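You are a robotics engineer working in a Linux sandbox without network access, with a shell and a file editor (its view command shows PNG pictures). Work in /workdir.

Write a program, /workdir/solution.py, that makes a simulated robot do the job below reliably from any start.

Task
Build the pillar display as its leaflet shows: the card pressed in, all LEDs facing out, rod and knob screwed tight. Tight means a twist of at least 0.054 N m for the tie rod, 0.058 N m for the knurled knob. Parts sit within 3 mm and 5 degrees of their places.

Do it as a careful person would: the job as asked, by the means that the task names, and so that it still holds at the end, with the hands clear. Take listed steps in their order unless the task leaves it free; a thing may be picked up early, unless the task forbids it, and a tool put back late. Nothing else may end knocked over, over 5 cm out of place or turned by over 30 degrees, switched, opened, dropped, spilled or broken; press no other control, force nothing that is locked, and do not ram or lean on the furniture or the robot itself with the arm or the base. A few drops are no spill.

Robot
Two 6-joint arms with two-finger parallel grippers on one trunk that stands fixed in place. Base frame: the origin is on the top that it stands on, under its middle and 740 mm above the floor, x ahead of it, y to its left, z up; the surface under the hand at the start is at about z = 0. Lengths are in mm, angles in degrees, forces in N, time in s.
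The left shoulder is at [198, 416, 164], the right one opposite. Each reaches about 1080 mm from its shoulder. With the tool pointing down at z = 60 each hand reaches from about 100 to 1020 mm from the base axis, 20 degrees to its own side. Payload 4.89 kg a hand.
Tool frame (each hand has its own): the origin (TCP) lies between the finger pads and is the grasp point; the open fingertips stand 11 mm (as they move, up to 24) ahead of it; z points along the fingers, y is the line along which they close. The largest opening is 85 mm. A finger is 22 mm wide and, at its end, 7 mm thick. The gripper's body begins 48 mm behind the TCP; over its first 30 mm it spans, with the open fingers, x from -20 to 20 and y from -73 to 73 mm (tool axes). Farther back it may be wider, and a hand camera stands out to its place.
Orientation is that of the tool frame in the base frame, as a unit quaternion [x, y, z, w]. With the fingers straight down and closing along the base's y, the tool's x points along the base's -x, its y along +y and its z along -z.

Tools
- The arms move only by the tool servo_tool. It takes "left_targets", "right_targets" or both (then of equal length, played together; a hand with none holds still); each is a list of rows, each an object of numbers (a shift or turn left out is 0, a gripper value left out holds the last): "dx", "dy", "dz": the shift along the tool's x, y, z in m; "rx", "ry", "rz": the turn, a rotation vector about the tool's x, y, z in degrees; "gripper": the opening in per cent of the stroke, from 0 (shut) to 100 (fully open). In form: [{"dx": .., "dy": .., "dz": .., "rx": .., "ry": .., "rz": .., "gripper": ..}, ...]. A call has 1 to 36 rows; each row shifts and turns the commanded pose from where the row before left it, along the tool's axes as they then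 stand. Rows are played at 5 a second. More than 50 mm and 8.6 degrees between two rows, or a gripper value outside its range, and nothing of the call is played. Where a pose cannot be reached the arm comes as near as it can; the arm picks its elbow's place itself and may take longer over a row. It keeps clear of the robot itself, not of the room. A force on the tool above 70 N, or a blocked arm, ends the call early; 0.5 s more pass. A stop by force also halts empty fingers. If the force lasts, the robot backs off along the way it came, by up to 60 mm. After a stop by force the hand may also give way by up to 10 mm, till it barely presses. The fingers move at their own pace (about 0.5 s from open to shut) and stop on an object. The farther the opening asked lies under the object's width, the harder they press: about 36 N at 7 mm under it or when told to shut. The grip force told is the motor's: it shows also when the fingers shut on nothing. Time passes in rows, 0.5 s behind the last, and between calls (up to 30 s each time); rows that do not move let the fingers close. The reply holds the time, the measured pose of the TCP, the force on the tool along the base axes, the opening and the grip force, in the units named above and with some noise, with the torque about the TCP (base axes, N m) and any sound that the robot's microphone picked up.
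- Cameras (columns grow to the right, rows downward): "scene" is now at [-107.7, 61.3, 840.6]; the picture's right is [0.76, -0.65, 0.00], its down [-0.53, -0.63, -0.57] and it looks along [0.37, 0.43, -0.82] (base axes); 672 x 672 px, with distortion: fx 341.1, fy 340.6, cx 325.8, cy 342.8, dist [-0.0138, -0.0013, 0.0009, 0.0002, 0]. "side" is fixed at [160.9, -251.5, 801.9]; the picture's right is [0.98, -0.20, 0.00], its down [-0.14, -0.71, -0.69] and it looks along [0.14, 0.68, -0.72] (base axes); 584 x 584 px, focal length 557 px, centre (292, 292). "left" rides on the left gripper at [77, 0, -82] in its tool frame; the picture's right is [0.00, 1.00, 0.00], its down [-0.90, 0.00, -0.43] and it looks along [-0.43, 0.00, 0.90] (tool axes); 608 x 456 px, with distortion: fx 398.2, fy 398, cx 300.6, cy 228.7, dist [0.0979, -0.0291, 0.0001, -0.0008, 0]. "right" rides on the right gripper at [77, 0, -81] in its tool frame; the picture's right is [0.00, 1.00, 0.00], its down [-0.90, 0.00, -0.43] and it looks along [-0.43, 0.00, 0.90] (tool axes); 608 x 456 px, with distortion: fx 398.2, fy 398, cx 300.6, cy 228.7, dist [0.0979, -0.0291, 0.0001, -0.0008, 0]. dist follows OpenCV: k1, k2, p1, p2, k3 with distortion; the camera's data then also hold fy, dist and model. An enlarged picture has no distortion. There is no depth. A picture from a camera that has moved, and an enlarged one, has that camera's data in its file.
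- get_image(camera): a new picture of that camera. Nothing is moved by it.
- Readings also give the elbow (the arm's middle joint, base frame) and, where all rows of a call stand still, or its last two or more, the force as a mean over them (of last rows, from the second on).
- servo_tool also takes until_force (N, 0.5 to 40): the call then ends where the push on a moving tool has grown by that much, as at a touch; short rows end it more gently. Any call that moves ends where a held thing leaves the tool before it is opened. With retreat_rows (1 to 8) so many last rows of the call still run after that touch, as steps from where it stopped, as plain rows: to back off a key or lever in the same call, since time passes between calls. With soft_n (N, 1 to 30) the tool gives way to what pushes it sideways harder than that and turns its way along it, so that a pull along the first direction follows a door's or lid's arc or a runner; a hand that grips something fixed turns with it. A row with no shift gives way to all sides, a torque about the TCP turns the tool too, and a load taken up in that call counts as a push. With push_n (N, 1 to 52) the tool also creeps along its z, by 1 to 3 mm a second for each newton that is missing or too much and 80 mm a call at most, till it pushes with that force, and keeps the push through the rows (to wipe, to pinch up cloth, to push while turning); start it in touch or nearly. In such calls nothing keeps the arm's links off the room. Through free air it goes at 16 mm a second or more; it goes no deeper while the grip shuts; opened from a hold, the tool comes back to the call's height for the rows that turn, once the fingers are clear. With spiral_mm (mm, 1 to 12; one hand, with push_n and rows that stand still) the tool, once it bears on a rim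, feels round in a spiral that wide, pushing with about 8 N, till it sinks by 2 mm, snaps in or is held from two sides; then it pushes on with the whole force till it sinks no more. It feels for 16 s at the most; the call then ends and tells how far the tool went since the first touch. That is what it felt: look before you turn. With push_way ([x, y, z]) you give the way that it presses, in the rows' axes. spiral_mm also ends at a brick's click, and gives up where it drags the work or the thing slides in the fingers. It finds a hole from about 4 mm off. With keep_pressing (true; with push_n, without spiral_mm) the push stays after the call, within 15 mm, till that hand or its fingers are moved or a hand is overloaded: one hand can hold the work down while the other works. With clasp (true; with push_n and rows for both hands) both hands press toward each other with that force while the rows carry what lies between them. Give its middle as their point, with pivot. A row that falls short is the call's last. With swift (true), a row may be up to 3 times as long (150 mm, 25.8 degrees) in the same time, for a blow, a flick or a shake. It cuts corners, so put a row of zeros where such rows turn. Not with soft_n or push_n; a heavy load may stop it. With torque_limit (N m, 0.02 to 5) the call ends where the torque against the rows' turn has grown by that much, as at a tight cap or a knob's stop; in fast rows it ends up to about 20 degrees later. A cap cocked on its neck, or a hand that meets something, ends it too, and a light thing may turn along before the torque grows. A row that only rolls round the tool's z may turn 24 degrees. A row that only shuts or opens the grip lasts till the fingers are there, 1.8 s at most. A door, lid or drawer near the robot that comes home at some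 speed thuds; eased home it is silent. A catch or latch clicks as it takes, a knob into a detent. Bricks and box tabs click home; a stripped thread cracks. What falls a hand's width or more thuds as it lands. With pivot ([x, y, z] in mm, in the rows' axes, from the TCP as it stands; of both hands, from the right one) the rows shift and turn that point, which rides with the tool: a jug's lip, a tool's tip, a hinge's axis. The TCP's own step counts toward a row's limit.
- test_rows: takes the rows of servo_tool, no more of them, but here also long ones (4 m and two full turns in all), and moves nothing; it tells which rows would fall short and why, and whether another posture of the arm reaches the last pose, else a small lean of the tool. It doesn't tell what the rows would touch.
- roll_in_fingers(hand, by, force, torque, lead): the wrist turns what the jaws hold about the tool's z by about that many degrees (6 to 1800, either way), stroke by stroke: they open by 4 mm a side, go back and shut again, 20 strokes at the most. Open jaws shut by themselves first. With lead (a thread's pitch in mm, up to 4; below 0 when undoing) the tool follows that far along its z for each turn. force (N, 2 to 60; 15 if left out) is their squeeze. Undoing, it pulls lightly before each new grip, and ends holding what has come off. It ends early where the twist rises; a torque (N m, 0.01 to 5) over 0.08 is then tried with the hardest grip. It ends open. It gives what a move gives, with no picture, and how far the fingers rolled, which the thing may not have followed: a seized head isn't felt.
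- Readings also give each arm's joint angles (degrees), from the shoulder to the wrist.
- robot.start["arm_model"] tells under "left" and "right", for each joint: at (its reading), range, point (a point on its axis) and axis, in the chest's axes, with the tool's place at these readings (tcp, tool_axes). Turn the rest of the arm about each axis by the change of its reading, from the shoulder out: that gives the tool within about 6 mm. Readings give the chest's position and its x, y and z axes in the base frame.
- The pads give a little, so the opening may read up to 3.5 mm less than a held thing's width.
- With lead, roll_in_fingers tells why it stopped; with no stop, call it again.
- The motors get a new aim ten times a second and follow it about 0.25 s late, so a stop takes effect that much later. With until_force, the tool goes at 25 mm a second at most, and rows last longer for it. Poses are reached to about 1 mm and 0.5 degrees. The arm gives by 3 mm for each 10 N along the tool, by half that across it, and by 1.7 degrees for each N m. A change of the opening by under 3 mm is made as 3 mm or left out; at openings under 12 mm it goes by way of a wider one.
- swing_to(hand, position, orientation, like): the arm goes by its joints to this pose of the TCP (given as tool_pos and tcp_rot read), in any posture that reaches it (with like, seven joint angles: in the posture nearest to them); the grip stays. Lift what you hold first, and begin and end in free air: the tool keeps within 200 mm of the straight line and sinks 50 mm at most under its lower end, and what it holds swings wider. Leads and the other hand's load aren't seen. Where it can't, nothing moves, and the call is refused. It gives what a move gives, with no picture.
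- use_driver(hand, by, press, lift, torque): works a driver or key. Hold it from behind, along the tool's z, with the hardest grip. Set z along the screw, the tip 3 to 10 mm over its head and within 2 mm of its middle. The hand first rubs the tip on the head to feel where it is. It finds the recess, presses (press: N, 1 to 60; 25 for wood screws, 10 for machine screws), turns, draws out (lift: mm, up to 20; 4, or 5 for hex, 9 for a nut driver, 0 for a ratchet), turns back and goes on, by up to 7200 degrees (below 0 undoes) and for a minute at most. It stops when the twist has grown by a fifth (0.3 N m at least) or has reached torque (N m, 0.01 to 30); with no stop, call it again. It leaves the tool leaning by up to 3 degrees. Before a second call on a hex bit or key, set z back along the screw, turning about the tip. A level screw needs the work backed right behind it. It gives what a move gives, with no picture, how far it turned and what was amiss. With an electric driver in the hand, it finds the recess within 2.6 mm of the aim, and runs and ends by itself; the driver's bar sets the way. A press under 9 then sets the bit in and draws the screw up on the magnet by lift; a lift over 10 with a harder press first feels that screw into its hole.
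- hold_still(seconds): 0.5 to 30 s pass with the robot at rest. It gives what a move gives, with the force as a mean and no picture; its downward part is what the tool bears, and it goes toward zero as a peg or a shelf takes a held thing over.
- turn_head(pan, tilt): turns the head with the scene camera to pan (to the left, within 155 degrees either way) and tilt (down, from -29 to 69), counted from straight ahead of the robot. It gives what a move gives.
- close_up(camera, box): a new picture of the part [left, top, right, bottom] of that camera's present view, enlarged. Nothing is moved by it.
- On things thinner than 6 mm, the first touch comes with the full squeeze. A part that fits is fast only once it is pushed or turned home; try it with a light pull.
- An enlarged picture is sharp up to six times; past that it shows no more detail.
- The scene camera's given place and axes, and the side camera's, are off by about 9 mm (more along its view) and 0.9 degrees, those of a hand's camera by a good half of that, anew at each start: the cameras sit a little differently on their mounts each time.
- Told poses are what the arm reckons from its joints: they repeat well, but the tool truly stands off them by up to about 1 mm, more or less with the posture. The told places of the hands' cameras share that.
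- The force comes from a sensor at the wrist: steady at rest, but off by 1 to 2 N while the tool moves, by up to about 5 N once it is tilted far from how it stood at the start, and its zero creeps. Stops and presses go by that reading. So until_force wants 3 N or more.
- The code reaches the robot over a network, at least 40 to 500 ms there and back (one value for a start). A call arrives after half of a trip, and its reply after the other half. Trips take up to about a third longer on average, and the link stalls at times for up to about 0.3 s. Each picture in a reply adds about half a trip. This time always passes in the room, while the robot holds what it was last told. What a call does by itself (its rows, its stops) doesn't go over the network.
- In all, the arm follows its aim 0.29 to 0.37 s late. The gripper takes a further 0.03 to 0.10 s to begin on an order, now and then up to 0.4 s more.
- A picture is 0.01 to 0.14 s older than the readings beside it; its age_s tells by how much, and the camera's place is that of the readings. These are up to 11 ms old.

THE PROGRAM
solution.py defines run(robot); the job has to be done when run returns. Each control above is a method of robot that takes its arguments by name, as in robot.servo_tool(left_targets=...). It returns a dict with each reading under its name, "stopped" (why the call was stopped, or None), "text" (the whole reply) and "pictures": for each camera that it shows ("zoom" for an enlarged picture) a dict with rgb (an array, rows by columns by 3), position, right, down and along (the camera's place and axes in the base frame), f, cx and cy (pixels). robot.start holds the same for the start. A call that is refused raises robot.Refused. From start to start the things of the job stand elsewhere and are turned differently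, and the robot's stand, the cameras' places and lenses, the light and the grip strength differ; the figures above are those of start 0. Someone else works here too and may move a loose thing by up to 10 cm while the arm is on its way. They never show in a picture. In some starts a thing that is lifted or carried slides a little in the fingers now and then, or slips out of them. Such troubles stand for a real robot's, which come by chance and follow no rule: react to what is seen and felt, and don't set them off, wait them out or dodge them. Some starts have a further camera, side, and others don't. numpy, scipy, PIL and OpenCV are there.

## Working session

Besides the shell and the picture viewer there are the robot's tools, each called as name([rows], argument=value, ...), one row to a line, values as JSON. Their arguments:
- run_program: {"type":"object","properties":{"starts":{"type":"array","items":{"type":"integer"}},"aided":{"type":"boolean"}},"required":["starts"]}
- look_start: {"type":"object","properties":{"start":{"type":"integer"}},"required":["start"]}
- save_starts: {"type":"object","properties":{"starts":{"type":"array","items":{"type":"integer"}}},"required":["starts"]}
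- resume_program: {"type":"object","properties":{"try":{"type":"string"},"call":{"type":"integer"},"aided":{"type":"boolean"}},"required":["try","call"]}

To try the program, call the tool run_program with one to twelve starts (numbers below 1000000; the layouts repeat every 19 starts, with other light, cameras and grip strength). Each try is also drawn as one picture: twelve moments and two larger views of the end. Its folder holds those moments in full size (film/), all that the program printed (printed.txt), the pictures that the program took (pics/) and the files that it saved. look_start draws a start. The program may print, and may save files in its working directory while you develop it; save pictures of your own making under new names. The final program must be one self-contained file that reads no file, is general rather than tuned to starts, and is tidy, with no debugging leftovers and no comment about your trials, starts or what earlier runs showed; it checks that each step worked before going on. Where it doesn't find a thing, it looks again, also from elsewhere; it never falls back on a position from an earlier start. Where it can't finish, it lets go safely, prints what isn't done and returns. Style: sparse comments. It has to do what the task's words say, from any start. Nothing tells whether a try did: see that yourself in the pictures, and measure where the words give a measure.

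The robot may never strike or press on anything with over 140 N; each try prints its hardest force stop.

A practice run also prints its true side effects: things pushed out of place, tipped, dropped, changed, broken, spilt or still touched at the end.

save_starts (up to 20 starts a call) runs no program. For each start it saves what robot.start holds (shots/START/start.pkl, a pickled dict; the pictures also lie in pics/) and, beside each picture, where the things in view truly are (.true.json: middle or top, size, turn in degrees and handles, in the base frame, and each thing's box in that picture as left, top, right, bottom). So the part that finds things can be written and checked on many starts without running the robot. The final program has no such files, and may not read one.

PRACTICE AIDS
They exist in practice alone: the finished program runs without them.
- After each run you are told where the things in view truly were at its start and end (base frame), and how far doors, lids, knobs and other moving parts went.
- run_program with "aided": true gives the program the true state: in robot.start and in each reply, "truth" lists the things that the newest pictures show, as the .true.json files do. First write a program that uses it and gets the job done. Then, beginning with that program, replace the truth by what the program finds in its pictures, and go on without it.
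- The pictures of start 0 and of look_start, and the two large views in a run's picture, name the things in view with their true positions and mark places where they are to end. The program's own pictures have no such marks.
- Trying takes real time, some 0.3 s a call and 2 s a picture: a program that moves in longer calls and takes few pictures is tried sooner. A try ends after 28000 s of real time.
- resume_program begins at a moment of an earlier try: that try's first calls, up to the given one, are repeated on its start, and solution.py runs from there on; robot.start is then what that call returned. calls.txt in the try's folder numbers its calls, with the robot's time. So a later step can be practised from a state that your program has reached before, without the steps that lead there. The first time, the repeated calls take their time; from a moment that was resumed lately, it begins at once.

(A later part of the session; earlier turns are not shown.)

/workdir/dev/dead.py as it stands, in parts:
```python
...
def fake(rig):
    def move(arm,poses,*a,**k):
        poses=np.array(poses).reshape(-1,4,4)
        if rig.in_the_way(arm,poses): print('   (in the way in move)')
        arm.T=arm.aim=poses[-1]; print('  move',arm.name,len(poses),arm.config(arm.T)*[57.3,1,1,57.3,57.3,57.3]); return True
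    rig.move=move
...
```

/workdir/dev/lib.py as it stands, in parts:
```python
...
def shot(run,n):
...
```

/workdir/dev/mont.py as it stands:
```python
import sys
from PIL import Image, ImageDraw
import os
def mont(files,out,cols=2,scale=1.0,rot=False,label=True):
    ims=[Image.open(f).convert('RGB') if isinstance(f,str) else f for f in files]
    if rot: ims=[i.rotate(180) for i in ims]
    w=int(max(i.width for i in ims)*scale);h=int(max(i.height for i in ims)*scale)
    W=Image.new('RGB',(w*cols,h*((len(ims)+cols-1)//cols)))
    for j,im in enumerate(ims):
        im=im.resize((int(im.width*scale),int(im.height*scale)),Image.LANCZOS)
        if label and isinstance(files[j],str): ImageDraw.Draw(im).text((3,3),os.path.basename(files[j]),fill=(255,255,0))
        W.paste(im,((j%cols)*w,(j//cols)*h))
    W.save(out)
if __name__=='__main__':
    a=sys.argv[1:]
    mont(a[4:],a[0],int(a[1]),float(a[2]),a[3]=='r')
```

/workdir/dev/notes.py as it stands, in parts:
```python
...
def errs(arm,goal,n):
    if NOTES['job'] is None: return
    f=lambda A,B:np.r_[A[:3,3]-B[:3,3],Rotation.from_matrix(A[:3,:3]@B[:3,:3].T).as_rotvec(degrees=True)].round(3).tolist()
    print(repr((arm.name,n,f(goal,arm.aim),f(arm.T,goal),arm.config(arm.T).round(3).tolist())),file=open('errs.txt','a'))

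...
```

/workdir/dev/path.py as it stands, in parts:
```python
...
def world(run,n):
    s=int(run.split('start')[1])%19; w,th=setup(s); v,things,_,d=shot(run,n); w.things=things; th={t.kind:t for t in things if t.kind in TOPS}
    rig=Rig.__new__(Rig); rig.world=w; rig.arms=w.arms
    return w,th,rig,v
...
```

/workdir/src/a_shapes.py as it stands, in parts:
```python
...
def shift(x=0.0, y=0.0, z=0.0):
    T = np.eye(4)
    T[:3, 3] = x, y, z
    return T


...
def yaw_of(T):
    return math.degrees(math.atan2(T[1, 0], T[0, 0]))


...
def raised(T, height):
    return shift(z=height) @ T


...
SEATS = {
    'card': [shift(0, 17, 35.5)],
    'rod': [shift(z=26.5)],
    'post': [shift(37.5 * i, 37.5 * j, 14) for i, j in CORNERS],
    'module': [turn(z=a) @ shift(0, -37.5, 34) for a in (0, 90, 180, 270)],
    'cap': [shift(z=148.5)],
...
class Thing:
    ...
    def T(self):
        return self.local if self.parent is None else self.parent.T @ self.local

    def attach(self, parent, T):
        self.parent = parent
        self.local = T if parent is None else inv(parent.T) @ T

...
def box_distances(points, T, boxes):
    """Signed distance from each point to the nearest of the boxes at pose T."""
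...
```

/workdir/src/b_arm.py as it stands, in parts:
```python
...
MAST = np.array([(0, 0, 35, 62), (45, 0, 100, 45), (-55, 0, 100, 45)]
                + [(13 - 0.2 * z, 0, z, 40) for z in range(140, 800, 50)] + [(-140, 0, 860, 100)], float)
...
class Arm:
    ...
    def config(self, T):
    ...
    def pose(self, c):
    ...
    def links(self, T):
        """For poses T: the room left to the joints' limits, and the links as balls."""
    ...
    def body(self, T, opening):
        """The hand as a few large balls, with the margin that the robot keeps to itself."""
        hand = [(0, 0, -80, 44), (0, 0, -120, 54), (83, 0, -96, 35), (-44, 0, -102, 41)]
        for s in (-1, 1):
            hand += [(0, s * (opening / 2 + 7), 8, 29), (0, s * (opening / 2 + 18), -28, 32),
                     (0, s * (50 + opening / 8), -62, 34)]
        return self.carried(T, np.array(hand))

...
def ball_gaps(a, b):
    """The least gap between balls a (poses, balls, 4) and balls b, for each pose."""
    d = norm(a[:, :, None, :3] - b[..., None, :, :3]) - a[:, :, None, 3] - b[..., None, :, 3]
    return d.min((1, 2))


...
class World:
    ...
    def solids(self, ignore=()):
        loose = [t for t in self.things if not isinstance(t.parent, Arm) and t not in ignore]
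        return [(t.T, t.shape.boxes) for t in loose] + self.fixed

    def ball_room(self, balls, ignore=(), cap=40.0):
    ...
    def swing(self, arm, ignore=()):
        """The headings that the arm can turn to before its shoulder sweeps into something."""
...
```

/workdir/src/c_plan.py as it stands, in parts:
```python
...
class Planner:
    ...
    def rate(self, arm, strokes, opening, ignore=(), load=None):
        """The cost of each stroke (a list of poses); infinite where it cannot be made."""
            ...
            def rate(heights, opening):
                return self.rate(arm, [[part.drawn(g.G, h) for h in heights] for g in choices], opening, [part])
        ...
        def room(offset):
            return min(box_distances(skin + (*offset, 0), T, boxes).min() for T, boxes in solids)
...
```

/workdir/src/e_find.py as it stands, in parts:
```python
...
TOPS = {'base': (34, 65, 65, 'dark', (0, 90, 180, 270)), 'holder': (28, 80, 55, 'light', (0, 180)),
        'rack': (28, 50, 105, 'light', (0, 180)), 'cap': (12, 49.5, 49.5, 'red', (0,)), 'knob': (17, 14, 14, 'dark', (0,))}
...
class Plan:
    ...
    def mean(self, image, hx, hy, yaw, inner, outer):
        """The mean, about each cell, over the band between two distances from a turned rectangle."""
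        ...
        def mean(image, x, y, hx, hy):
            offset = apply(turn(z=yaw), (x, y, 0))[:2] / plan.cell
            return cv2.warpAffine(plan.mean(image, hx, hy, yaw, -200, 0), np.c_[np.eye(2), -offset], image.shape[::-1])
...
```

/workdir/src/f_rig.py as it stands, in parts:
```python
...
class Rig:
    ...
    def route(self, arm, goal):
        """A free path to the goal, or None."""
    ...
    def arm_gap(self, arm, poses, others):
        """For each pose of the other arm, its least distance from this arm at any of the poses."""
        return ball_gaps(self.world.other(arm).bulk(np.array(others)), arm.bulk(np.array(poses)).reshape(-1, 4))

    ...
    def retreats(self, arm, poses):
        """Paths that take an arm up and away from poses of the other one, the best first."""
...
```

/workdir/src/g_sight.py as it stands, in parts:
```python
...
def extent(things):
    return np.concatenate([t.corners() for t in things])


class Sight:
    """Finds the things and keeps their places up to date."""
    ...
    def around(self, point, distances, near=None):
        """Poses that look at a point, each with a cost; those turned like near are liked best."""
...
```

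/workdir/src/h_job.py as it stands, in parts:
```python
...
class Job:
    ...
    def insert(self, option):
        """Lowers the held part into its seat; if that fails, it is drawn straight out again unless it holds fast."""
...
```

```bash
cd /workdir && cat dev/state.py dev/path.py dev/dead.py dev/lib.py; cat src/ee_stray.py
```

```text
import sys; sys.path.insert(0,'/workdir/dev')
from dead import *
D=[57.3,1,1,57.3,57.3,57.3]
def state(run,n,name,t):
    w,th,rig,v=world(run,n); fake(rig); arm=[a for a in w.arms if a.name==name][0]; o=w.other(arm)
    tr=[l for l in open(f'/workdir/runs/{run}/trace.txt') if float(l.split()[0])<=t and l.split()[1]==o.name[0]][-1]
    import re; pos=np.array(re.search(r'\[([^\]]*)\]',tr).group(1).split(),float)
    E=[eval(l) for l in open(f'/workdir/runs/{run}/errs.txt')]
    c=min((np.array(e[-1]) for e in E if e[0]==o.name),key=lambda c:norm(o.pose(c)[:3,3]-pos)); o.T=o.aim=o.pose(c)
    arm.T=arm.aim=v.told@inv(MOUNT); d=shot(run,n)[3]
    for t in w.things:
        if isinstance(t.parent,Arm): T=t.T; t.attach(arm,T); arm.held=t
    if d['extra']: arm.opening=d['extra']['opening']
    return w,th,rig,arm,o
if __name__=='__main__':
  for run,n,name,t in (('040_start68',94,'left',908),('040_start78',40,'right',476)):
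    w,th,rig,arm,o=state(run,n,name,t); p=Planner(w); part=arm.held
    print(run,arm.config(arm.T)*D,o.config(o.T)*D,np.degrees(w.swing(arm)),np.degrees(w.swing(o)))
    op=p.seating(part,arm,grasps(part.kind)[0],*p.open_seats(part,th['base'])); g=raised(op.target@inv(part.local),op.stroke+HOVER+5)
    print(arm.config(g)*D, w.room(arm,[arm.T,g],arm.opening,load=rig.load(arm)))
    print(w.room(arm,[raised(arm.T,h) for h in range(0,260,20)],arm.opening,load=rig.load(arm)).round())
    path=rig.route(arm,g); print(path and len(path), path and rig.arm_gap(arm,path,[o.T]))
    try: rig.travel(arm,g)
    except NoWay as e: print(e)
    if path:
        for q in rig.retreats(o,[arm.T]+path[::-2]): print('  retreat',o.config(q[-1])*D,rig.arm_gap(o,q,[arm.T]).round(),rig.arm_gap(o,[o.T],[arm.T]).round(),rig.arm_gap(arm,path,[q[-1]]).round())
from resc import *
def world(run,n):
    s=int(run.split('start')[1])%19; w,th=setup(s); v,things,_,d=shot(run,n); w.things=things; th={t.kind:t for t in things if t.kind in TOPS}
    rig=Rig.__new__(Rig); rig.world=w; rig.arms=w.arms
    return w,th,rig,v
if __name__=='__main__':
    w,th,rig,v=world('038_start68',95); L,R=w.arms; L.T=L.aim=v.told@inv(MOUNT); R.T=R.aim=R.pose(np.array([0.68,540,720,0.08,0,0])); p=Planner(w)
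    o=p.next_move('knob',th['base']); part=o.part; L.opening=46
    print(o.cost,L.config(part.T@o.grasp.G)*[57.3,1,1,57.3,57.3,57.3])
    print(w.room(L,[part.drawn(o.grasp.G,h) for h in range(0,300,20)],46,[part]))
    g=part.drawn(o.grasp.G,42.5); print(w.room(L,[L.aim,g],46), rig.route(L,g) is not None)
    path=rig.route(L,g); print(rig.in_the_way(L,path) if path else None)
from path import *
def fake(rig):
    def move(arm,poses,*a,**k):
        poses=np.array(poses).reshape(-1,4,4)
        if rig.in_the_way(arm,poses): print('   (in the way in move)')
        arm.T=arm.aim=poses[-1]; print('  move',arm.name,len(poses),arm.config(arm.T)*[57.3,1,1,57.3,57.3,57.3]); return True
    rig.move=move
if __name__=='__main__':
    w,th,rig,v=world('038_start58',121); L,R=w.arms; fake(rig)
    E=[eval(l) for l in open('/workdir/runs/038_start58/errs.txt')]
    L.T=L.aim=L.pose(np.array([e for e in E if e[0]=='left'][-1][-1])); R.T=R.aim=v.told@inv(MOUNT); R.opening=33
    p=Planner(w); o=p.next_move('post',th['base']); print(o.arm.name,o.part.T[:3,3],np.degrees(w.swing(L)),np.degrees(w.swing(R)))
    g=o.part.drawn(o.grasp.G,60); print(L.config(L.T)*[57.3,1,1,57.3,57.3,57.3],R.config(R.T)*[57.3,1,1,57.3,57.3,57.3],R.config(g)*[57.3,1,1,57.3,57.3,57.3])
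    print('gaps',rig.arm_gap(R,[R.T],[L.T]),rig.arm_gap(R,[g],[L.T]),rig.arm_gap(R,rig.route(R,g),[L.T]))
    t0=time.time()
    try: rig.travel(R,g); print('ok')
    except NoWay as e: print(e)
    print(time.time()-t0)
import sys,glob,pickle,time; sys.path.insert(0,'/workdir/dev')
exec(compile(''.join(open(p).read() for p in sorted(glob.glob('/workdir/src/*.py'))),'src','exec'))
from PIL import Image
Spy=lambda r:r
note=trace=errs=truth=lambda *a,**k:None
from mont import mont
np.set_printoptions(precision=2,suppress=True,linewidth=170)
def view(d,eye=None):
    v=View.__new__(View); v.rgb=d['rgb'].astype(np.float32); v.f=d['f']; v.centre=d['centre']; v.told=d['told']; v.arm=None; v.screens=d.get('screens',[]); v.tag=d['tag']; v.d=d
    if d.get('tool') is not None:
        v.tool=d['tool']; v.arm=Arm('left',(60,420)); v.arm.eye=d.get('eye',np.eye(4)) if eye is None else eye
        if not v.screens: v.screens=[(v.tool,finger_boxes(85)+[[-2],[2]])]
    return v
def lines(v,E,img=None,col=(255,255,0),s=1,gain=1.3):
    im=cv2.resize(np.clip(v.rgb*gain,0,255).astype(np.uint8),None,fx=s,fy=s,interpolation=cv2.INTER_CUBIC) if img is None else img
    for a,b in np.clip((v.project(np.array(E,float).reshape(-1,3)).reshape(-1,2,2)+0.5)*s-0.5,-5000,5000):
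        cv2.line(im,tuple((a*16).astype(int)),tuple((b*16).astype(int)),col,1,cv2.LINE_AA,4)
    return im
def old(name,h='left'):
    p=pickle.load(open(f'/workdir/runs/{name}.pkl','rb')); st=p.get('state')
    a=Arm(h,(60,420)); a.eye=twist(np.load('/workdir/dev/he4.npy')) if h=='left' else np.eye(4)
    a.T=shift(*st[h+'_tool_pos']); a.T[:3,:3]=Rotation.from_quat(st[h+'_tcp_rot']).as_matrix(); a.opening=st[h+'_gripper_width']
    return View(p,a)
def draw(m,img=None,s=1,gain=1.5,T=None):
    v=m.view; im=cv2.resize(np.clip(v.rgb*gain,0,255).astype(np.uint8),None,fx=s,fy=s,interpolation=cv2.INTER_CUBIC) if img is None else img
    for p,f in zip((m.pixels(m.x)+0.5)*s-0.5,m.fits):
        cv2.circle(im,tuple((p*16).astype(int)),16,(255,255,0) if f else (255,0,255),-1,cv2.LINE_AA,4)
    return im
def shot(run,n):
    d=pickle.load(open(glob.glob(f'/workdir/runs/{run}*/dbg/{n:03d}_*.pkl')[0],'rb'))
    a=None
    if d['eye'] is not None: a=Arm('left',(60,420)); a.eye=d['eye']; a.T=d['told']@inv(MOUNT)
    v=View(d['rgb'],d['f'],d['centre'],d['told'],a,d['screens'],d['balls'])
    th=[Thing(k,T) for k,T,p in d['things']]
    for t,(k,T,p) in zip(th,d['things']):
        if p is not None: t.attach(a if p=='arm' else th[p],T)
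    return v,th,[th[i] for i in d['chosen']],d


# ---------------------------------------------------------------- finding a part that has fallen

# Long edges by which a part is hooked onto a line in space.
GUIDES = {
    'card': [((20, 0, 7), (20, 0, 59)), ((-20, 0, 59), (20, 0, 59))],
    'rod': [((r, 0, 7), (r, 0, 123)) for r in (3, 7, 12)],
    'post': [((7.5, y, 2), (7.5, y, 139)) for y in (7.5, 2.1)],
    'module': [((x, y, z), (x, y, 120 - z)) for x, y, z in ((29.4, -6.5, 0), (33, 0, 1.3), (24.5, 6.5, 2))]
    + [((-29.4, -6.5, 120), (29.4, -6.5, 120)), ((-24.5, 6.5, 118), (24.5, 6.5, 118))],
    'cap': [((49.5, -49.5, z), (49.5, 49.5, z)) for z in (0, 12)],
}
# Colours on a part: where they are, and on which face along y (0 for any).
MARKS = {
    'card': [('blue', lattice((-16.5, 16.5), (0,), (14, 35, 55)), 0), ('blue', lattice((0,), (0,), (18, 27)), 0),
             ('brass', lattice((-8, 8), (0,), (3.5,)), 0), ('light', lattice((-7, 7), (0,), (43,)), 0)],
    'rod': [('brass', lattice((0,), (0,), range(12, 120, 15)), 0)],
    'post': [],
    'module': [('green', lattice((-20, 0, 20), (6.5,), (6, 33, 60, 87, 114)), 1),
               ('dark', lattice((-24, 0, 24), (-6.5,), (6, 33, 60, 87, 114)), -1)],
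    'cap': [('red', lattice((-42, 0, 42), (-42, 42), (6,)), 0)],
}


def placed(poses, points):
    return np.einsum('nij,kj->nki', poses[:, :3, :3], points) + poses[:, None, :3, 3]


def segments(view):
    """The straight edges in a picture, each as the rays to its two ends."""
    r, g, b = np.log(np.float32(view.rgb) + 15).transpose(2, 0, 1)
    images = (33 * (r + g + b) - 290, 128 + 110 * (r - g), 128 + 110 * (b - g))
    found = [cv2.createLineSegmentDetector().detect(np.clip(image, 0, 255).astype(np.uint8))[0] for image in images]
    uv = np.concatenate([f.reshape(-1, 2, 2) for f in found if f is not None] or [np.zeros((0, 2, 2))])
    uv = uv[norm(uv[:, 1] - uv[:, 0]) > 16]
    return np.concatenate([(uv - view.centre) / view.f, np.ones((len(uv), 2, 1))], -1) @ view.T[:3, :3].T


def edge_strength(views, points, tangents, blur):
    """How clearly edges through the points show, on the whole, in the views that take them in."""
    total = count = 0
    for view in views:
        uv = view.project(points)
        normals = unit(view.project(points + tangents) - uv)[..., ::-1] * (-1, 1)
        total, count = total + view.strength(uv, normals, blur) * view.inside(uv), count + view.inside(uv)
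    return (total / (count + 0.5)).mean(-1)


def distances(points, things):
    return np.min([box_distances(points, t.T, t.shape.boxes) for t in things], 0)


def strange_lines(views, part, things, centre, count=50):
    """The clearest straight edges in space that belong to none of the things and might be the part's."""
    rays, lines, longest = [segments(view) for view in views], [], np.ptp(part.shape.bounds, axis=0).max() + 8
    for i, j in itertools.combinations(range(len(views)), 2):
        a, b = views[i].T[:3, 3], views[j].T[:3, 3]
        planes = [unit(np.cross(rays[k][:, 0], rays[k][:, 1])) for k in (i, j)]
        p, q = np.nonzero(np.abs(planes[0] @ planes[1].T) < 0.98)
        ends = np.concatenate([
            eye + r * (((other - eye) @ n.T)[:, None] / (np.einsum('nkj,nj->nk', r, n) + 1e-12))[..., None]
            for eye, other, r, n in ((a, b, rays[i][p], planes[1][q]), (b, a, rays[j][q], planes[0][p]))], 1)
        along = np.einsum('nkj,nj->nk', ends, unit(ends[:, 1] - ends[:, 0]))
        shared = np.minimum(along[:, 1], along[:, 2:].max(1)) - np.maximum(along[:, 0], along[:, 2:].min(1))
        ends = np.take_along_axis(ends, along.argsort(1)[:, [0, 3], None], 1)
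        length = np.ptp(along, axis=1)
        lines.append(ends[(shared > 0.5 * length) & (length > 25) & (length < longest) & (ends[..., 2].min(1) > -5)
                          & (ends[..., 2].max(1) < 230) & (norm(ends.mean(1)[:, :2] - centre) < 330)])
    lines = np.concatenate(lines)
    points = lines[:, :1] + np.linspace(0.05, 0.95, 10)[:, None] * (lines[:, 1:] - lines[:, :1])
    if not len(lines):
        return []
    score = edge_strength(views, points, unit(lines[:, 1:] - lines[:, :1]), 1.25)
    score *= np.sqrt(norm(lines[:, 1] - lines[:, 0])) * (distances(points, things) > 1.5).mean(1) ** 2
    for view in views if MARKS[part.kind] else ():
        own = np.max([colours(view)[mark[0]] for mark in MARKS[part.kind]], 0)
        uv = view.project(points)
        score *= 0.5 + 0.5 * np.where(view.inside(uv), view.sample(cv2.dilate(own, np.ones((7, 7))), uv), 0.7).mean(1)
    chosen = []
    while len(chosen) < count and score.any():
        chosen.append(lines[score.argmax()])
        score[np.minimum(norm(lines - chosen[-1]).max(1), norm(lines - chosen[-1][::-1]).max(1)) < 4] = 0
    return chosen


def frame_on(a, b):
    """A frame midway between two points, with z along them."""
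    T, z = shift(*(a + b) / 2), unit(b - a)
    x = unit(np.cross(z, (0.13, 0.57, 0.81)))
    T[:3, :3] = np.c_[x, np.cross(z, x), z]
    return T


def hooked(kind, line):
    """Poses of a part that lay one of its long edges along the line."""
    rolls, poses = np.array([turn(z=a) for a in range(0, 360, 5 if kind in ('card', 'module', 'cap') else 20)]), []
    for guide in np.array(GUIDES[kind], float):
        spare = (norm(guide[1] - guide[0]) - norm(line[1] - line[0])) / 2
        for ends, along in itertools.product((line, line[::-1]), (0,) if spare < 3 else (-spare, spare)):
            poses += [frame_on(*ends) @ shift(z=along) @ rolls @ inv(frame_on(*guide))] if spare > -6 else []
    return np.concatenate(poses or [np.zeros((0, 4, 4))])


def strange_dark(view, things):
    """How dark each pixel is, leaving out what is known to be dark."""
    keep = np.ones(view.rgb.shape[:2], np.float32)
    for thing in sorted(things, key=lambda t: t.corners()[:, 2].max()):
        hull = cv2.convexHull(np.clip(view.project(thing.corners()), -9000, 9000).astype(np.int32))
        cv2.fillConvexPoly(keep, hull, float(thing.kind not in ('base', 'module', 'post')))
    return keep * colours(view)['dark']


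def knob_outline(views, things, poses, margin):
    """For each pose, how well the knob's outline parts dark from what is not, from 0 to 1."""
    radius, half = 13.6, 8.5
    axis, middle = poses[:, None, :3, 2], placed(poses, [(0, 0, half)])
    angles, total, count = np.radians(np.arange(0, 360, 20)), 0, 0
    for view in views:
        ray, dark = unit(middle - view.T[:3, 3]), strange_dark(view, things)
        out = unit(np.cross(ray, np.c_[np.cos(angles), np.sin(angles)] @ view.T[:3, :2].T))
        along = (out * axis).sum(-1, keepdims=True)
        rim = middle + half * np.tanh(4 * along) * axis + radius * unit(out - along * axis)
        inner, outer, core = (view.sample(dark, view.project(points))
                              for points in (rim - margin * out, rim + margin * out, (rim + middle) / 2))
        seen = view.visible(middle[:, 0], [(t.T, t.shape.screens) for t in things])
        total, count = total + seen * np.maximum(inner - outer, 0).mean(1) * core.mean(1), count + seen
    return total / (count + 0.5)


def knob_poses(views, things, centre, count=5):
    """Likely poses of the knob, standing or lying, on the table and on top of the things."""
    def poses_at(spots, yaws):
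        ways = [np.eye(4)] + [flat(0, 0, a, 13.6) @ turn(y=90) @ shift(z=-8.5) for a in yaws]
        poses = np.repeat(np.array(ways)[None], len(spots), 0)
        poses[..., :3, 3] += spots[:, None]
        return poses.reshape(-1, 4, 4)
    spots = lattice(*[np.arange(c - 300, c + 300, 4) for c in centre], (0,))
    for thing in things:
        for low, high in thing.shape.boxes:
            over = (np.abs(apply(inv(thing.T), spots) - (low + high) / 2) < (high - low) / 2)[:, :2].all(1)
            spots = np.r_[spots, spots[over] * (1, 1, 0) * (spots[over, 2:] == 0) + (thing.T[2, 3] + high[2]) * UP]
    dark = sum(view.sample(strange_dark(view, things), view.project(spots + 10 * UP)) for view in views)
    spots, found = spots[dark > 1.3], []
    if len(spots):
        score = knob_outline(views, things, poses_at(spots, (0, 60, 120)), 3.5).reshape(len(spots), -1).max(1)
        while len(found) < count and score.any():
            spot = spots[score.argmax()]
            poses = poses_at(spot + lattice(range(-5, 6), range(-5, 6), (0,)), range(0, 180, 15))
            found.append(poses[knob_outline(views, things, poses, 1.5).argmax()])
            score[norm(spots - spot) < 12] = 0
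    return found


def hole_shows(views, T):
    """Above 0 if the knob's end at the origin of T shows the black of its thread, below 0 if it is seen to be plain."""
    points, total = apply(T, [(0, 0, 0)] + [a for a, _ in circle(7.5, 0, n=8)]), 0.0
    for view in views:
        facing = unit(view.T[:3, 3] - T[:3, 3]) @ -T[:3, 2]
        if facing > 0.1 and view.visible(points, []).all():
            middle, *ring = np.log(view.colour(points).mean(1))
            total += facing * np.clip(np.median(ring) - middle - 0.25, -0.25, 0.25)
    return total


def colour_score(views, kind, poses, things=()):
    """How far a part at each pose shows its colours where the things don't hide it, from 0 to 1."""
    total, count = np.full(len(poses), 0.5), np.ones(len(poses))
    for view, (colour, points, face) in itertools.product(views, MARKS[kind]):
        points = placed(poses, points)
        uv = view.project(points)
        facing = face * (unit(view.T[:3, 3] - poses[:, :3, 3]) * poses[:, :3, 1]).sum(1) >= 0.3 * abs(face)
        seen = view.inside(uv) & facing[:, None]
        if things:
            seen &= view.visible(points.reshape(-1, 3), [(t.T, t.shape.screens) for t in things]).reshape(seen.shape)
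        total += (view.sample(colours(view)[colour], uv) * seen).sum(1)
        count += seen.sum(1)
    return total / count


def resting(shape, poses, things):
    """Which poses are borne by the table or a thing, and sunk into neither."""
    low, high = shape.bounds
    good = placed(poses, np.concatenate([lattice(*b.T) for b in shape.screens]))[..., 2].min(1) > -5
    core = placed(poses[good], lattice((0,), (0,), np.linspace(0.3, 0.7, 3) * high[2]))
    skin = placed(poses[good], lattice(*np.linspace(low, high, 3).T))
    good[good] = (distances(core, things).max(1) > 0) & (np.minimum(distances(skin, things), skin[..., 2]).min(1) < 7)
    return good


def likely_poses(views, part, things, centre, count=24):
    """Poses that a fallen part may have, the likeliest first."""
    kind, shape = part.kind, part.shape
    if kind == 'knob':
        return knob_poses(views, things, centre)
    lines = strange_lines(views, part, things, centre)
    poses = np.concatenate([hooked(kind, line) for line in lines] + [np.zeros((0, 4, 4))])
    poses = poses[resting(shape, poses, things)]
    if not len(poses):
        return []
    score = colour_score(views, kind, poses)
    poses, score = poses[score >= 0.6 * score.max()], score[score >= 0.6 * score.max()]
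    edges = [(a, b, round(norm(b - a) / 14 + 0.3)) for a, b in shape.edges]
    spots = np.array([(a + (b - a) * (k + 0.5) / n, unit(b - a)) for a, b, n in edges for k in range(n)])
    if len(spots):
        score *= np.concatenate([
            edge_strength(views, placed(some, spots[:, 0]), placed(some, spots[:, 1]) - some[:, None, :3, 3], 1.5)
            for some in np.array_split(poses, len(poses) // 2000 + 1)])
    marks, chosen = placed(poses, lattice((0,), (0,), (0, shape.height)) + shape.bounds[1] * (0, 1, 0) * (kind == 'module')), []
    while len(chosen) < count and score.any():
        k = score.argmax()
        chosen.append(poses[k])
        score[norm(marks - marks[k]).max(1) < 6] = 0
    return chosen


def settle(views, part, T, things, rough=True):
    """Fits a part near pose T to all the views; gives how well it shows, from 0 to 1, and the pose."""
    ghost, sigma = Thing(part.kind, T), (4, 4, 4, 4, 4, 0 if part.shape.rounds else 8)
    if part.kind == 'knob':
        rough, sigma = False, (1, 1, 1, 1, 1, 0)
    for reaches in ((4, 3, 2), (1.8, 1.0, 0.6))[not rough:]:
        matches = [Match(view, [ghost], ghost.T @ shift(z=part.shape.height / 2), things) for view in views]
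        refine(matches, sigma, reaches)
        ghost.local = max(matches, key=lambda m: len(m.points)).change @ ghost.T
    support = sum(m.fits.sum() for m in matches) / (sum(len(m.fits) for m in matches) + 30)
    if part.kind == 'knob':
        other = ghost.T @ end_for_end(part)
        score = 0.85 * knob_outline(views, things, ghost.T[None], 1.5)[0] + 0.3 * support
        ghost.local = other if hole_shows(views, other) > hole_shows(views, ghost.T) else ghost.T
    else:
        score = support * (0.4 + 0.6 * colour_score(views, part.kind, ghost.T[None], things)[0] if MARKS[part.kind] else 1)
    return score * resting(part.shape, ghost.T[None], things)[0], ghost.T


def candidates(views, part, things, centre, seeds):
    """The poses in which the views may show a part, as (score, pose), the best first."""
    poses = list(seeds) + likely_poses(views, part, things, centre)
    return sorted((settle(views, part, T, things) for T in poses), key=lambda f: -f[0])


def brightness_within(match, part, grid):
    """For each twist, how much of a dark part's ends would lie on something much brighter than the part."""
    points = apply(part.T, np.concatenate([lattice(np.linspace(a[0] + 1, b[0] - 1, 9), ((a[1] + b[1]) / 2,),
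                                                   (a[2] + 1, a[2] + 8, b[2] - 8, b[2] - 1)) for a, b in part.shape.boxes]))
    points = apply(inv(match.frame), points[match.view.visible(points, [])])
    if len(points) < 5:
        return 0.0
    uv = np.array([match.pixels(x + match.x, points) for x in grid])
    level = np.log(match.view.sample(match.view.smooth, uv).min(-1) + 8)
    return ramp(level - np.median(level), 0.5, 0.9).mean(1)


def pad_frame(arm):
    """An upright frame between the pads, with y along the line on which they close."""
    frame = arm.T @ shift(z=PAD)
    frame[:3, 0] = unit(np.cross(frame[:3, 1], UP))
    frame[:3, 2] = np.cross(frame[:3, 0], frame[:3, 1])
    return frame


def hanging(views, part, arm):
    """The pose of a held part that best fits the pictures, if it may have slid down and swung between the pads."""
    before, frame = part.T, pad_frame(arm)
    tips = apply(arm.T, lattice((-11, 11), (0,), (fingertip(arm.opening),)))
    least, most = -5, part.corners()[:, 2].max() - tips[:, 2].min()
    if part.kind == 'rod':
        least, most = (most - 36, most) if arm.opening < 9 else (least, most - 33)
    firm, tall, found = abs(arm.opening - arm.gripped) < 0.8, part.shape.height > 50, []
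    grid = np.array([(0, 0, z, 0, 0.4 * a, 0) for z in np.arange(-3, 3, 0.5) for a in range(-25 * tall, 25 * tall + 1)])
    for view in views:
        view.told = views[-1].told
    for anchor in np.arange(least, max(most, 1) + 2, 6.0):
        ghost = Thing(part.kind, raised(before, -anchor))
        matches = [m for m in (Match(view, [ghost], frame) for view in views) if len(m.points) >= 5]
        refine(matches, (0, 1, 0, 0.7 if firm else 2, 0, 1), (1.2, 0.6) if firm else (2.5, 1.2, 0.6))
        slide, swing = np.abs(anchor - grid[:, 2]), np.abs(grid[:, 4])
        score = firm * (0.03 * (slide < 1.1) * (swing < 0.7) - 0.002 * slide)
        score -= 0.02 * swing ** 2 / (2 + slide + arm.slid)
        for m in matches:
            strength = m.view.strength(np.array([m.pixels(x + m.x) for x in grid]), m.normals(), 1.25)
            crossing = np.abs(m.tangents[:, 1]) > 0.7
            score += (strength[:, crossing].sum(1) / (crossing.sum() + 3) + 0.7 * strength[:, ~crossing].mean(1)
                      - (0.8 * brightness_within(m, ghost, grid) if part.kind == 'module' else 0)) / len(matches)
        found += [(score.max(), frame @ twist(grid[score.argmax()]) @ inv(frame) @ ghost.T)] if matches else []
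    ghost = Thing(part.kind, max(found, key=lambda f: f[0], default=(0, before))[1])
    matches = [Match(view, [ghost], frame, along=frame[:3, 1]) for view in views]
    refine(matches, (0.4 * tall, 0, 1, 0, 0.5 * tall, 0), (1.2, 0.6))
    return matches[-1].change @ ghost.T


def swung(view, part, arm):
    """The pose of the held cap, which may swing far between the pads."""
    frame, found = pad_frame(arm), []
    for slide, swing in itertools.product((0, 6, 12), sorted(range(-36, 37, 6), key=abs)):
        ghost = Thing(part.kind, frame @ shift(z=-slide) @ turn(y=swing) @ inv(frame) @ part.T)
        for sigma, reaches in ((3, (4, 2.5, 1.2)), (0.5, (1.2, 0.6)))[not found:]:
            match = Match(view, [ghost], frame).refine((sigma, 1, sigma, 0.7, sigma, 1), reaches)
            ghost.local = match.change @ ghost.T
        found.append((match.support() + 0.17 * (not found), ghost.T))
        if found[-1][0] > 0.8:
            break
    return max(found, key=lambda f: f[0])[1]
```

```bash
cd /workdir && cat > /tmp/t.py <<'E'
import sys; sys.path.insert(0,'/workdir/dev')
from state import *
run='043_start79'
w,th,rig,v=world(run,26); fake(rig); L,R=w.arms
E=[eval(l) for l in open(f'/workdir/runs/{run}/errs.txt')]
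print([ (e[0],e[1],e[-1]) for e in E[-5:]])
cl=[e for e in E if e[0]=='left'][-1][-1]; cr=[e for e in E if e[0]=='right'][-2][-1]
L.T=L.aim=L.pose(np.array(cl)); R.T=R.aim=R.pose(np.array(cr)); R.opening=47.5
for t in w.things:
    if isinstance(t.parent,Arm): t.attach(th['base'],th['base'].T@SEATS['card'][0])
print(L.config(L.T)*D,R.config(R.T)*D,np.degrees(w.swing(L)),np.degrees(w.swing(R)))
print({k:(t.T[:2,3].round(),round(yaw_of(t.T))) for k,t in th.items()})
th['holder'].local=shift(-59,0)@th['holder'].local
print(np.degrees(w.swing(L)),np.degrees(w.swing(R)))
print(w.room(R,[raised(R.T,h) for h in range(0,300,20)],47.5).round(), w.room(L,[L.T],85))
s=Sight.__new__(Sight); s.rig=rig; s.world=w; s.planner=Planner(w); s.kit=th; s.stock=[t for t in w.things if t.kind not in TOPS]
mid=extent([th['holder']]).mean(0)
poses=s.around(mid,(298,368))
costs=s.planner.rate(L,[[T] for _,T in poses],85); print(np.sort(costs)[:10])
g=poses[costs.argmin()][1]; print(L.config(g)*D)
t0=time.time(); path=rig.route(L,g); print(path and len(path),time.time()-t0, path and rig.arm_gap(L,path,[R.T]))
for q in rig.retreats(R,[L.T]+path[::-2]): print('  retreat',R.config(q[-1])*D,rig.arm_gap(R,q,[L.T]).round(),rig.arm_gap(L,path,[q[-1]]).round())
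E
python3 /tmp/t.py
```

```text
[('right', 38, [0.764, 652.89, 221.112, 0.744, 0.965, 2.411]), ('right', 5, [0.778, 677.663, 214.737, 0.747, 0.973, 2.413]), ('right', 9, [0.778, 677.901, 187.827, 0.747, 0.974, 2.416]), ('right', 7, [0.776, 677.132, 236.327, 0.764, 0.981, 2.43]), ('right', 11, [0.778, 678.199, 357.25, 0.765, 0.98, 2.431])]
[-121.  263.  860.  -57.    1.    0.] [ 44. 677. 236.  44.  56. 139.] [-180.  180.] [-180.  180.]
{'holder': (array([423., 329.]), -91), 'rack': (array([381.,   3.]), -84), 'cap': (array([ 158., -117.]), 13), 'knob': (array([ 365., -285.]), 0), 'base': (array([236., 231.]), 69)}
[-180.  180.] [-180.  180.]
[-0. 10. 20. 20. 20. 20. 20. 20. 20. 20. 20. 20. 20. 20. 20.] [-8.]
[0. 0. 0. 0. 0. 0. 0. 0. 0. 0.]
[-22. 456. 401.  23.  22.   0.]
None 0.48830652236938477 NoneTraceback (most recent call last):
  File "/tmp/t.py", line 22, in <module>
    for q in rig.retreats(R,[L.T]+path[::-2]): print('  retreat',R.config(q[-1])*D,rig.arm_gap(R,q,[L.T]).round(),rig.arm_gap(L,path,[q[-1]]).round())
                                  ~~~~^^^^^^
TypeError: 'NoneType' object is not subscriptable
```

```bash
cd /workdir && cat >> /tmp/t.py <<'E'
E
sed -i 's/^for q in rig.retreats.*$//' /tmp/t.py; cat >> /tmp/t.py <<'E'
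T=L.T[None]; room,links=L.links(T); whole=np.concatenate([links,L.body(T,85)],1)
print(room, ball_gaps(whole[:,3:],MAST), ball_gaps(whole[:,13:],np.concatenate([a.column for a in w.arms])), w.ball_room(links), L.foot)
for op in (85,47,20,0): print(op,w.room(L,[L.T],op))
E
python3 /tmp/t.py | tail -5; grep " l " runs/043_start79/trace.txt | tail -8 | cut -c1-200
```

```text
[137.] [22.] [297.] [-8.] [ 60. 420.   0.]
85 [-8.]
47 [-8.]
20 [-8.]
0 [-8.]
301.7 l 22 {} [-124.2  145.   517.5] 49.0 [0.4, -0.5, -0.6]   {"left joints allow a turn about the tool's z of": [170.0, -170.0]}
311.6 l 11 {} [-288.8   84.4  728.6] 49.0 [-2.1, 0.0, -2.6]   {"left joints allow a turn about the tool's z of": [170.0, -170.0]}
391.2 r 8 {'until_force': 6} [241.8 228.5  80. ] 40.0 [-1.4, 3.4, -3.9] stopped in row 5 (right hand): the force on the tool changed by as much as was asked; the commanded pose now l  {"right joints a
392.4 r 6 {'until_force': 6} [241.8 228.8  79.8] 40.0 [-1.9, 3.8, -3.9] stopped in row 3 (right hand): the force on the tool changed by as much as was asked; the commanded pose now l  {"right joints a
394.7 r 7 {'until_force': 15} [242.1 228.6  76.2] 40.0 [-2.1, 1.7, 0.5] stopped in row 6 (right hand): the force on the tool changed by as much as was asked; the commanded pose now l snap {"right join
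396.0 r 6 {'until_force': 10} [242.1 228.6  76.1] 40.0 [-2.3, 2.3, 1.4] stopped in row 4 (right hand): the force on the tool changed by as much as was asked; the commanded pose now l  {"right joints a
397.3 r 6 {'until_force': 10} [242.1 228.6  76.1] 40.0 [-2.4, 2.7, 1.8] stopped in row 3 (right hand): the force on the tool changed by as much as was asked; the commanded pose now l  {"right joints a
401.9 l 1 {} [-288.8   84.4  728.6] 85.3 [-2.1, -0.1, -2.1]   {"left joints allow a turn about the tool's z of": [170.0, -170.0]}
```

```bash
cd /workdir && cat >> /tmp/t.py <<'E'
for T_,b in w.solids():
    d=box_distances(links[0,:,:3],T_,b)-links[0,:,3]
    if d.min()<10: print(d.argmin(),d.min(),links[0,d.argmin()],T_[:3,3],b)
print(shot(run,26)[3]['ends'])
E
python3 /tmp/t.py | tail -5; grep "survey\|leaflet" runs/043_start79/log.txt; grep -c "fell short\|out of reach" runs/043_start79/trace.txt; sed -n 1,30p dev/resc.py
```

```text
20 [-8.]
0 [-8.]
12 -7.626432544080444 [ -6. 604. 570.  72.] [0. 0. 0.] [[[-3000.   668.     0.]
  [ 3000.  3000.  3000.]]]
(np.float64(740.0), np.float64(710.0), np.float64(-1290.0))
76 survey 20 [  740.   710. -1290.] base 1.32 holder 0.93 rack 1.30 cap 1.33 knob 1.18
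76 leaflet [617. 149. -88.]
124 leaflet [612. 150. -90.]
0
import sys; sys.path.insert(0,'/workdir/dev')
from lib import *
from plan_test import layout
def setup(s):
    L=layout(s); st=pickle.load(open(f'/workdir/shots/{s}/start.pkl','rb'))
    arms=[Arm('left',(60,420)),Arm('right',(60,-420))]
    for a in arms:
        a.T=shift(*st[a.name+'_tool_pos']); a.T[:3,:3]=Rotation.from_quat(st[a.name+'_tcp_rot']).as_matrix(); a.calibrated=True
    w=World(arms); th={k:Thing(k,flat(*L[k])) for k in ('base','holder','rack','cap','knob')}
    w.things=list(th.values())+stock(th['holder'],th['rack'])
    lx,ly,lyaw=L['leaflet']; w.fence(flat(lx,ly,lyaw+90)@shift(-97),(lx+120,L['holder'][1]+320,-1200))
    r,b={0:((0,0),(30,5)),6:((15,-1),(0,0)),8:((59,12),(0,0)),10:((15,-1),(0,0)),11:((45,-6),(0,0)),12:((15,-1),(0,0)),15:((73,18),(23,19))}.get(s,((0,0),(0,0)))
    th['rack'].local=shift(*r)@th['rack'].local; th['base'].local=shift(*b)@th['base'].local
    return w,th
if __name__=='__main__':
  for s,pose in ((11,[322.7,604.1,39.0,-21.9,118.2,-113.9]),(17,[358.8,177.5,3.7,87.5,25.9,25.8]),(18,[442.1,589.9,3.7,-17.0,-117.2,118.4])):
    w,th=setup(s); p=Planner(w); card=[t for t in w.things if t.kind=='card'][0]; card.attach(None,twist(np.array(pose))); card.views=[1]
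    print(s,card.T[:3,2],card.T[:3,1])
    for across in (0,1):
        ch=slanted_grasps('card',across)
        for arm in w.arms:
            a=p.rate(arm,[[card.drawn(g.G,h) for h in (0,25,32)] for g in ch],min(ch[0].width+SPARE,85),[card])
            b=p.rate(arm,[[card.drawn(g.G,1)] for g in ch],ch[0].width,[card])
            c=[p.seating(card,arm,g,th['holder'],[card.home[1]]) is not None for g in ch]
            print(across,arm.name,len(ch),(a<np.inf).sum(),(b<np.inf).sum(),sum(c),((a+b<np.inf)&c).sum())
            if across:
              for g in ch:
                T=card.T@g.G
                if T[2,2]<-0.3 and arm.name=='left' and s==17: print('   ',np.round(T[2,2],2),T[2,3].round(1),w.room(arm,T,58,[card]).round(1),w.room(arm,raised(T,1),40,[card]).round(1))
```

```bash
cd /workdir && grep -v " spot \| cal \| orient " runs/043_start78/log.txt | awk '/INJECT drop module/{f=1} f' | head -70 | cut -c1-200
```

```text
970 INJECT drop module [ 314. -148.  264.]
973 dropped module [ 319.49 -151.58  146.66]
976 trouble injected
1000 far module [ 319. -152.] 0.53 0.52 0.51 #87
1053 near module 0.39 TRUE [ 2.  13.2 -1. ] tilt 90 #88
1053 found module None True 0 [ 215.34  -35.78   17.84   54.93  103.94 -117.59] TRUE [ 2.  13.2 -1. ] tilt 90
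1053 choose module left 37.4 rack [ -1. -80.   4.] 13 35
1083 pin2 module 0.36 [-0.01 -0.01 -0.04 -0.13  0.09  0.01] TRUE [ 2.  13.2 -1. ] tilt 90 n=143 s=0.38 [ 0.23  0.09 -0.35  0.    0.    0.  ] #89
1088 seize module False 0.0 [ 0.55  0.69  0.4   0.15 -0.   -0.  ] [-0.61  5.28  1.14]
1091 trouble the fingers missed the module
1114 far module [215. -35.] 0.53 0.41 0.35 #90
1149 near module 0.46 TRUE [ 95.5 -21.8  17.6] tilt 90 #91
1149 found module None True 24 [ 156.34 -190.     10.17  -22.44  -21.97 -126.78] TRUE [-95.5 -21.8 -17.6] tilt 90
1149 choose module right 4.8 base [38. -0. 34.] 13 22
1163 pin2 module 0.29 [-0.03  0.09 -0.37  0.1  -0.1  -0.29] TRUE [-95.5 -21.8 -17.6] tilt 90 n=192 s=0.37 [-0.21 -0.03 -0.17  0.    0.    0.  ] #92
1170 seize module False 0.0 [-0.16  0.6  -0.05 -0.07 -0.05  0.07] [-1.17  0.47  2.17]
1173 trouble the fingers missed the module
1198 far module [ 156. -190.] 0.53 0.53 0.52 #93
1231 near module 0.36 TRUE [97.2  2.9 16.9] tilt 90 #94
1231 found module None True 24 [ 141.48 -180.71    9.8   -27.8   -13.7  -121.23] TRUE [-97.2   2.9 -16.9] tilt 90
1231 choose module right 4.8 base [38. -0. 34.] 13 22
1243 pin2 module 0.29 [ 0.12 -0.33 -0.41 -0.13 -0.15  0.06] TRUE [-97.2   2.9 -16.9] tilt 90 n=229 s=0.43 [0.34 0.02 0.23 0.   0.   0.  ] #95
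1250 seize module False 0.0 [ 0.6  -0.75  0.17 -0.   -0.24 -0.25] [-1.25  0.09  2.43]
1253 trouble the fingers missed the module
1283 far module [ 141. -181.] 0.58 0.56 0.56 #96
1319 near module 0.38 TRUE [97.2 -1.7 21.6] tilt 90 #97
1319 found module None True 24 [ 144.03 -180.1    12.73  -25.63  -16.38 -123.37] TRUE [-97.2  -1.7 -21.6] tilt 90
1319 choose module left 5.5 base [ 0. 38. 34.] 13 22
1339 pin2 module 0.20 [-0.08  0.08  0.06  0.03  0.06 -0.04] TRUE [-97.2  -1.7 -21.6] tilt 90 n=162 s=0.11 [0.21 0.04 0.3  0.   0.   0.  ] #98
1339 trouble the module is not where it was seen
1367 far module [ 144. -180.] 0.53 0.53 0.53 #99
1405 near module 0.37 TRUE [97.6  0.4 22.1] tilt 90 #100
1405 found module None True 24 [ 144.16 -180.22   14.62  -28.33  -12.75 -121.42] TRUE [-97.6   0.4 -22.1] tilt 90
1405 choose module left 5.5 base [ 0. 38. 34.] 13 22
1425 pin2 module 0.23 [-0.34  0.68  0.04  0.35  0.29  0.01] TRUE [-97.6   0.4 -22.1] tilt 90 n=162 s=0.16 [0.73 0.88 0.04 0.   0.   0.  ] #101
1425 trouble the module is not where it was seen
1453 far module [ 144. -180.] 0.58 0.54 0.54 #102
1491 near module 0.38 TRUE [ 2.3 14.  -0.8] tilt 90 #103
1516 near module 0.38 TRUE [ -1.3   4.  120.7] tilt 0 #104
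1516 found module None True 0 [ 422.41 -249.67  124.5     1.53    2.28   80.75] TRUE [   1.3    4.  -120.7] tilt 0
1516 choose module right 5.9 base [-38.   0.  34.] 13 22
1533 pin2 module 0.33 [ 0.08 -0.13 -0.05  0.02 -0.03  0.35] TRUE [   1.3    4.  -120.7] tilt 0 n=240 s=0.33 [ 0.88 -0.01  0.1   0.    0.    0.  ] #105
1539 seize module False 0.0 [-0.5  -0.33  0.9   0.05  0.29  0.27] [-0.13 -0.74  2.94]
1542 trouble the fingers missed the module
1558 far module [ 423. -249.] 0.40 0.39 0.38 #106
1603 near module 0.25 TRUE [  9.  -24.9 -19.9] tilt 0 #107
1644 far module [355. -71.] 0.39 0.35 0.35 #108
1675 near module 0.36 TRUE [-0.2 -6.1 -9.3] tilt 0 #109
1675 found module None True 24 [ 373.96 -242.31   14.24    3.09   -6.26  -99.2 ] TRUE [-0.2 -6.1 -9.3] tilt 0
1704 trouble the module could not be taken where it lay
1732 far module [ 374. -242.] 0.55 0.42 0.40 #110
1773 near module 0.37 TRUE [23.8 21.6 23.6] tilt 90 #111
1773 found module None True 24 [ 187.21 -176.95   37.    -67.55   62.64   38.58] TRUE [23.8 21.6 23.6] tilt 90
1773 choose module left 19.3 rack [ -1. -80.   4.] 13 25
1795 pin2 module 0.32 [-0.11 -0.06  0.11 -0.04  0.11 -0.03] TRUE [23.8 21.6 23.6] tilt 90 n=158 s=0.36 [ 0.39 -0.29  0.77  0.    0.    0.  ] #112
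1801 seize module False 0.0 [-0.57 -0.66 -0.04 -0.   -0.22  0.13] [-4.66 -2.58 -0.88]
1804 trouble the fingers missed the module
1848 far module [ 188. -176.] 0.58 0.58 0.58 #113
1902 near module 0.38 TRUE [ 85.6 -18.2  70.4] tilt 90 #114
1902 found module None True 24 [ 159.09 -169.49   18.9    -1.72    0.23 -132.32] TRUE [-85.6 -18.2 -70.4] tilt 90
1902 choose module left 5.4 base [ 0. 38. 34.] 13 22
1925 pin2 module 0.15 [ 0.4  -0.23 -0.82 -0.02 -0.48 -0.05] TRUE [-85.6 -18.2 -70.4] tilt 90 n=194 s=0.08 [ 0.2  -0.2  -0.55  0.    0.    0.  ] #115
1925 trouble the module is not where it was seen
1950 far module [ 159. -169.] 0.55 0.55 0.55 #116
1989 near module 0.37 TRUE [ 29.4 -22.8  43.8] tilt 90 #117
1989 found module None True 24 [ 148.6  -185.39   36.14  -56.86   76.08   54.65] TRUE [ 29.4 -22.8  43.8] tilt 90
1989 choose module left 20.9 rack [ -1. -80.   4.] 13 35
1989 trouble the left arm has no free path
1989 choose module left 22.3 rack [ -1. -80.   4.] 13 25
2013 pin2 module 0.29 [ 0.43  0.09 -0.09  0.09 -0.   -0.02] TRUE [ 29.4 -22.8  43.8] tilt 90 n=120 s=0.16 [ 0.24 -0.08 -0.26  0.    0.    0.  ] #118
```

```bash
cd /workdir && cat dev/show.py; python3 dev/show.py 043_start78 87 88 89 90 91 94
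```

```text
import sys,glob; sys.path.insert(0,'/workdir/dev')
from mont import mont
run=sys.argv[1]; fs=[glob.glob(f'/workdir/runs/{run}*/dbg/{int(n):03d}_*.jpg')[0] for n in sys.argv[2:]]
mont(fs,'/tmp/a.png',min(len(fs),3 if len(fs)>4 else 2),1.0 if len(fs)<=4 else 0.85)
```

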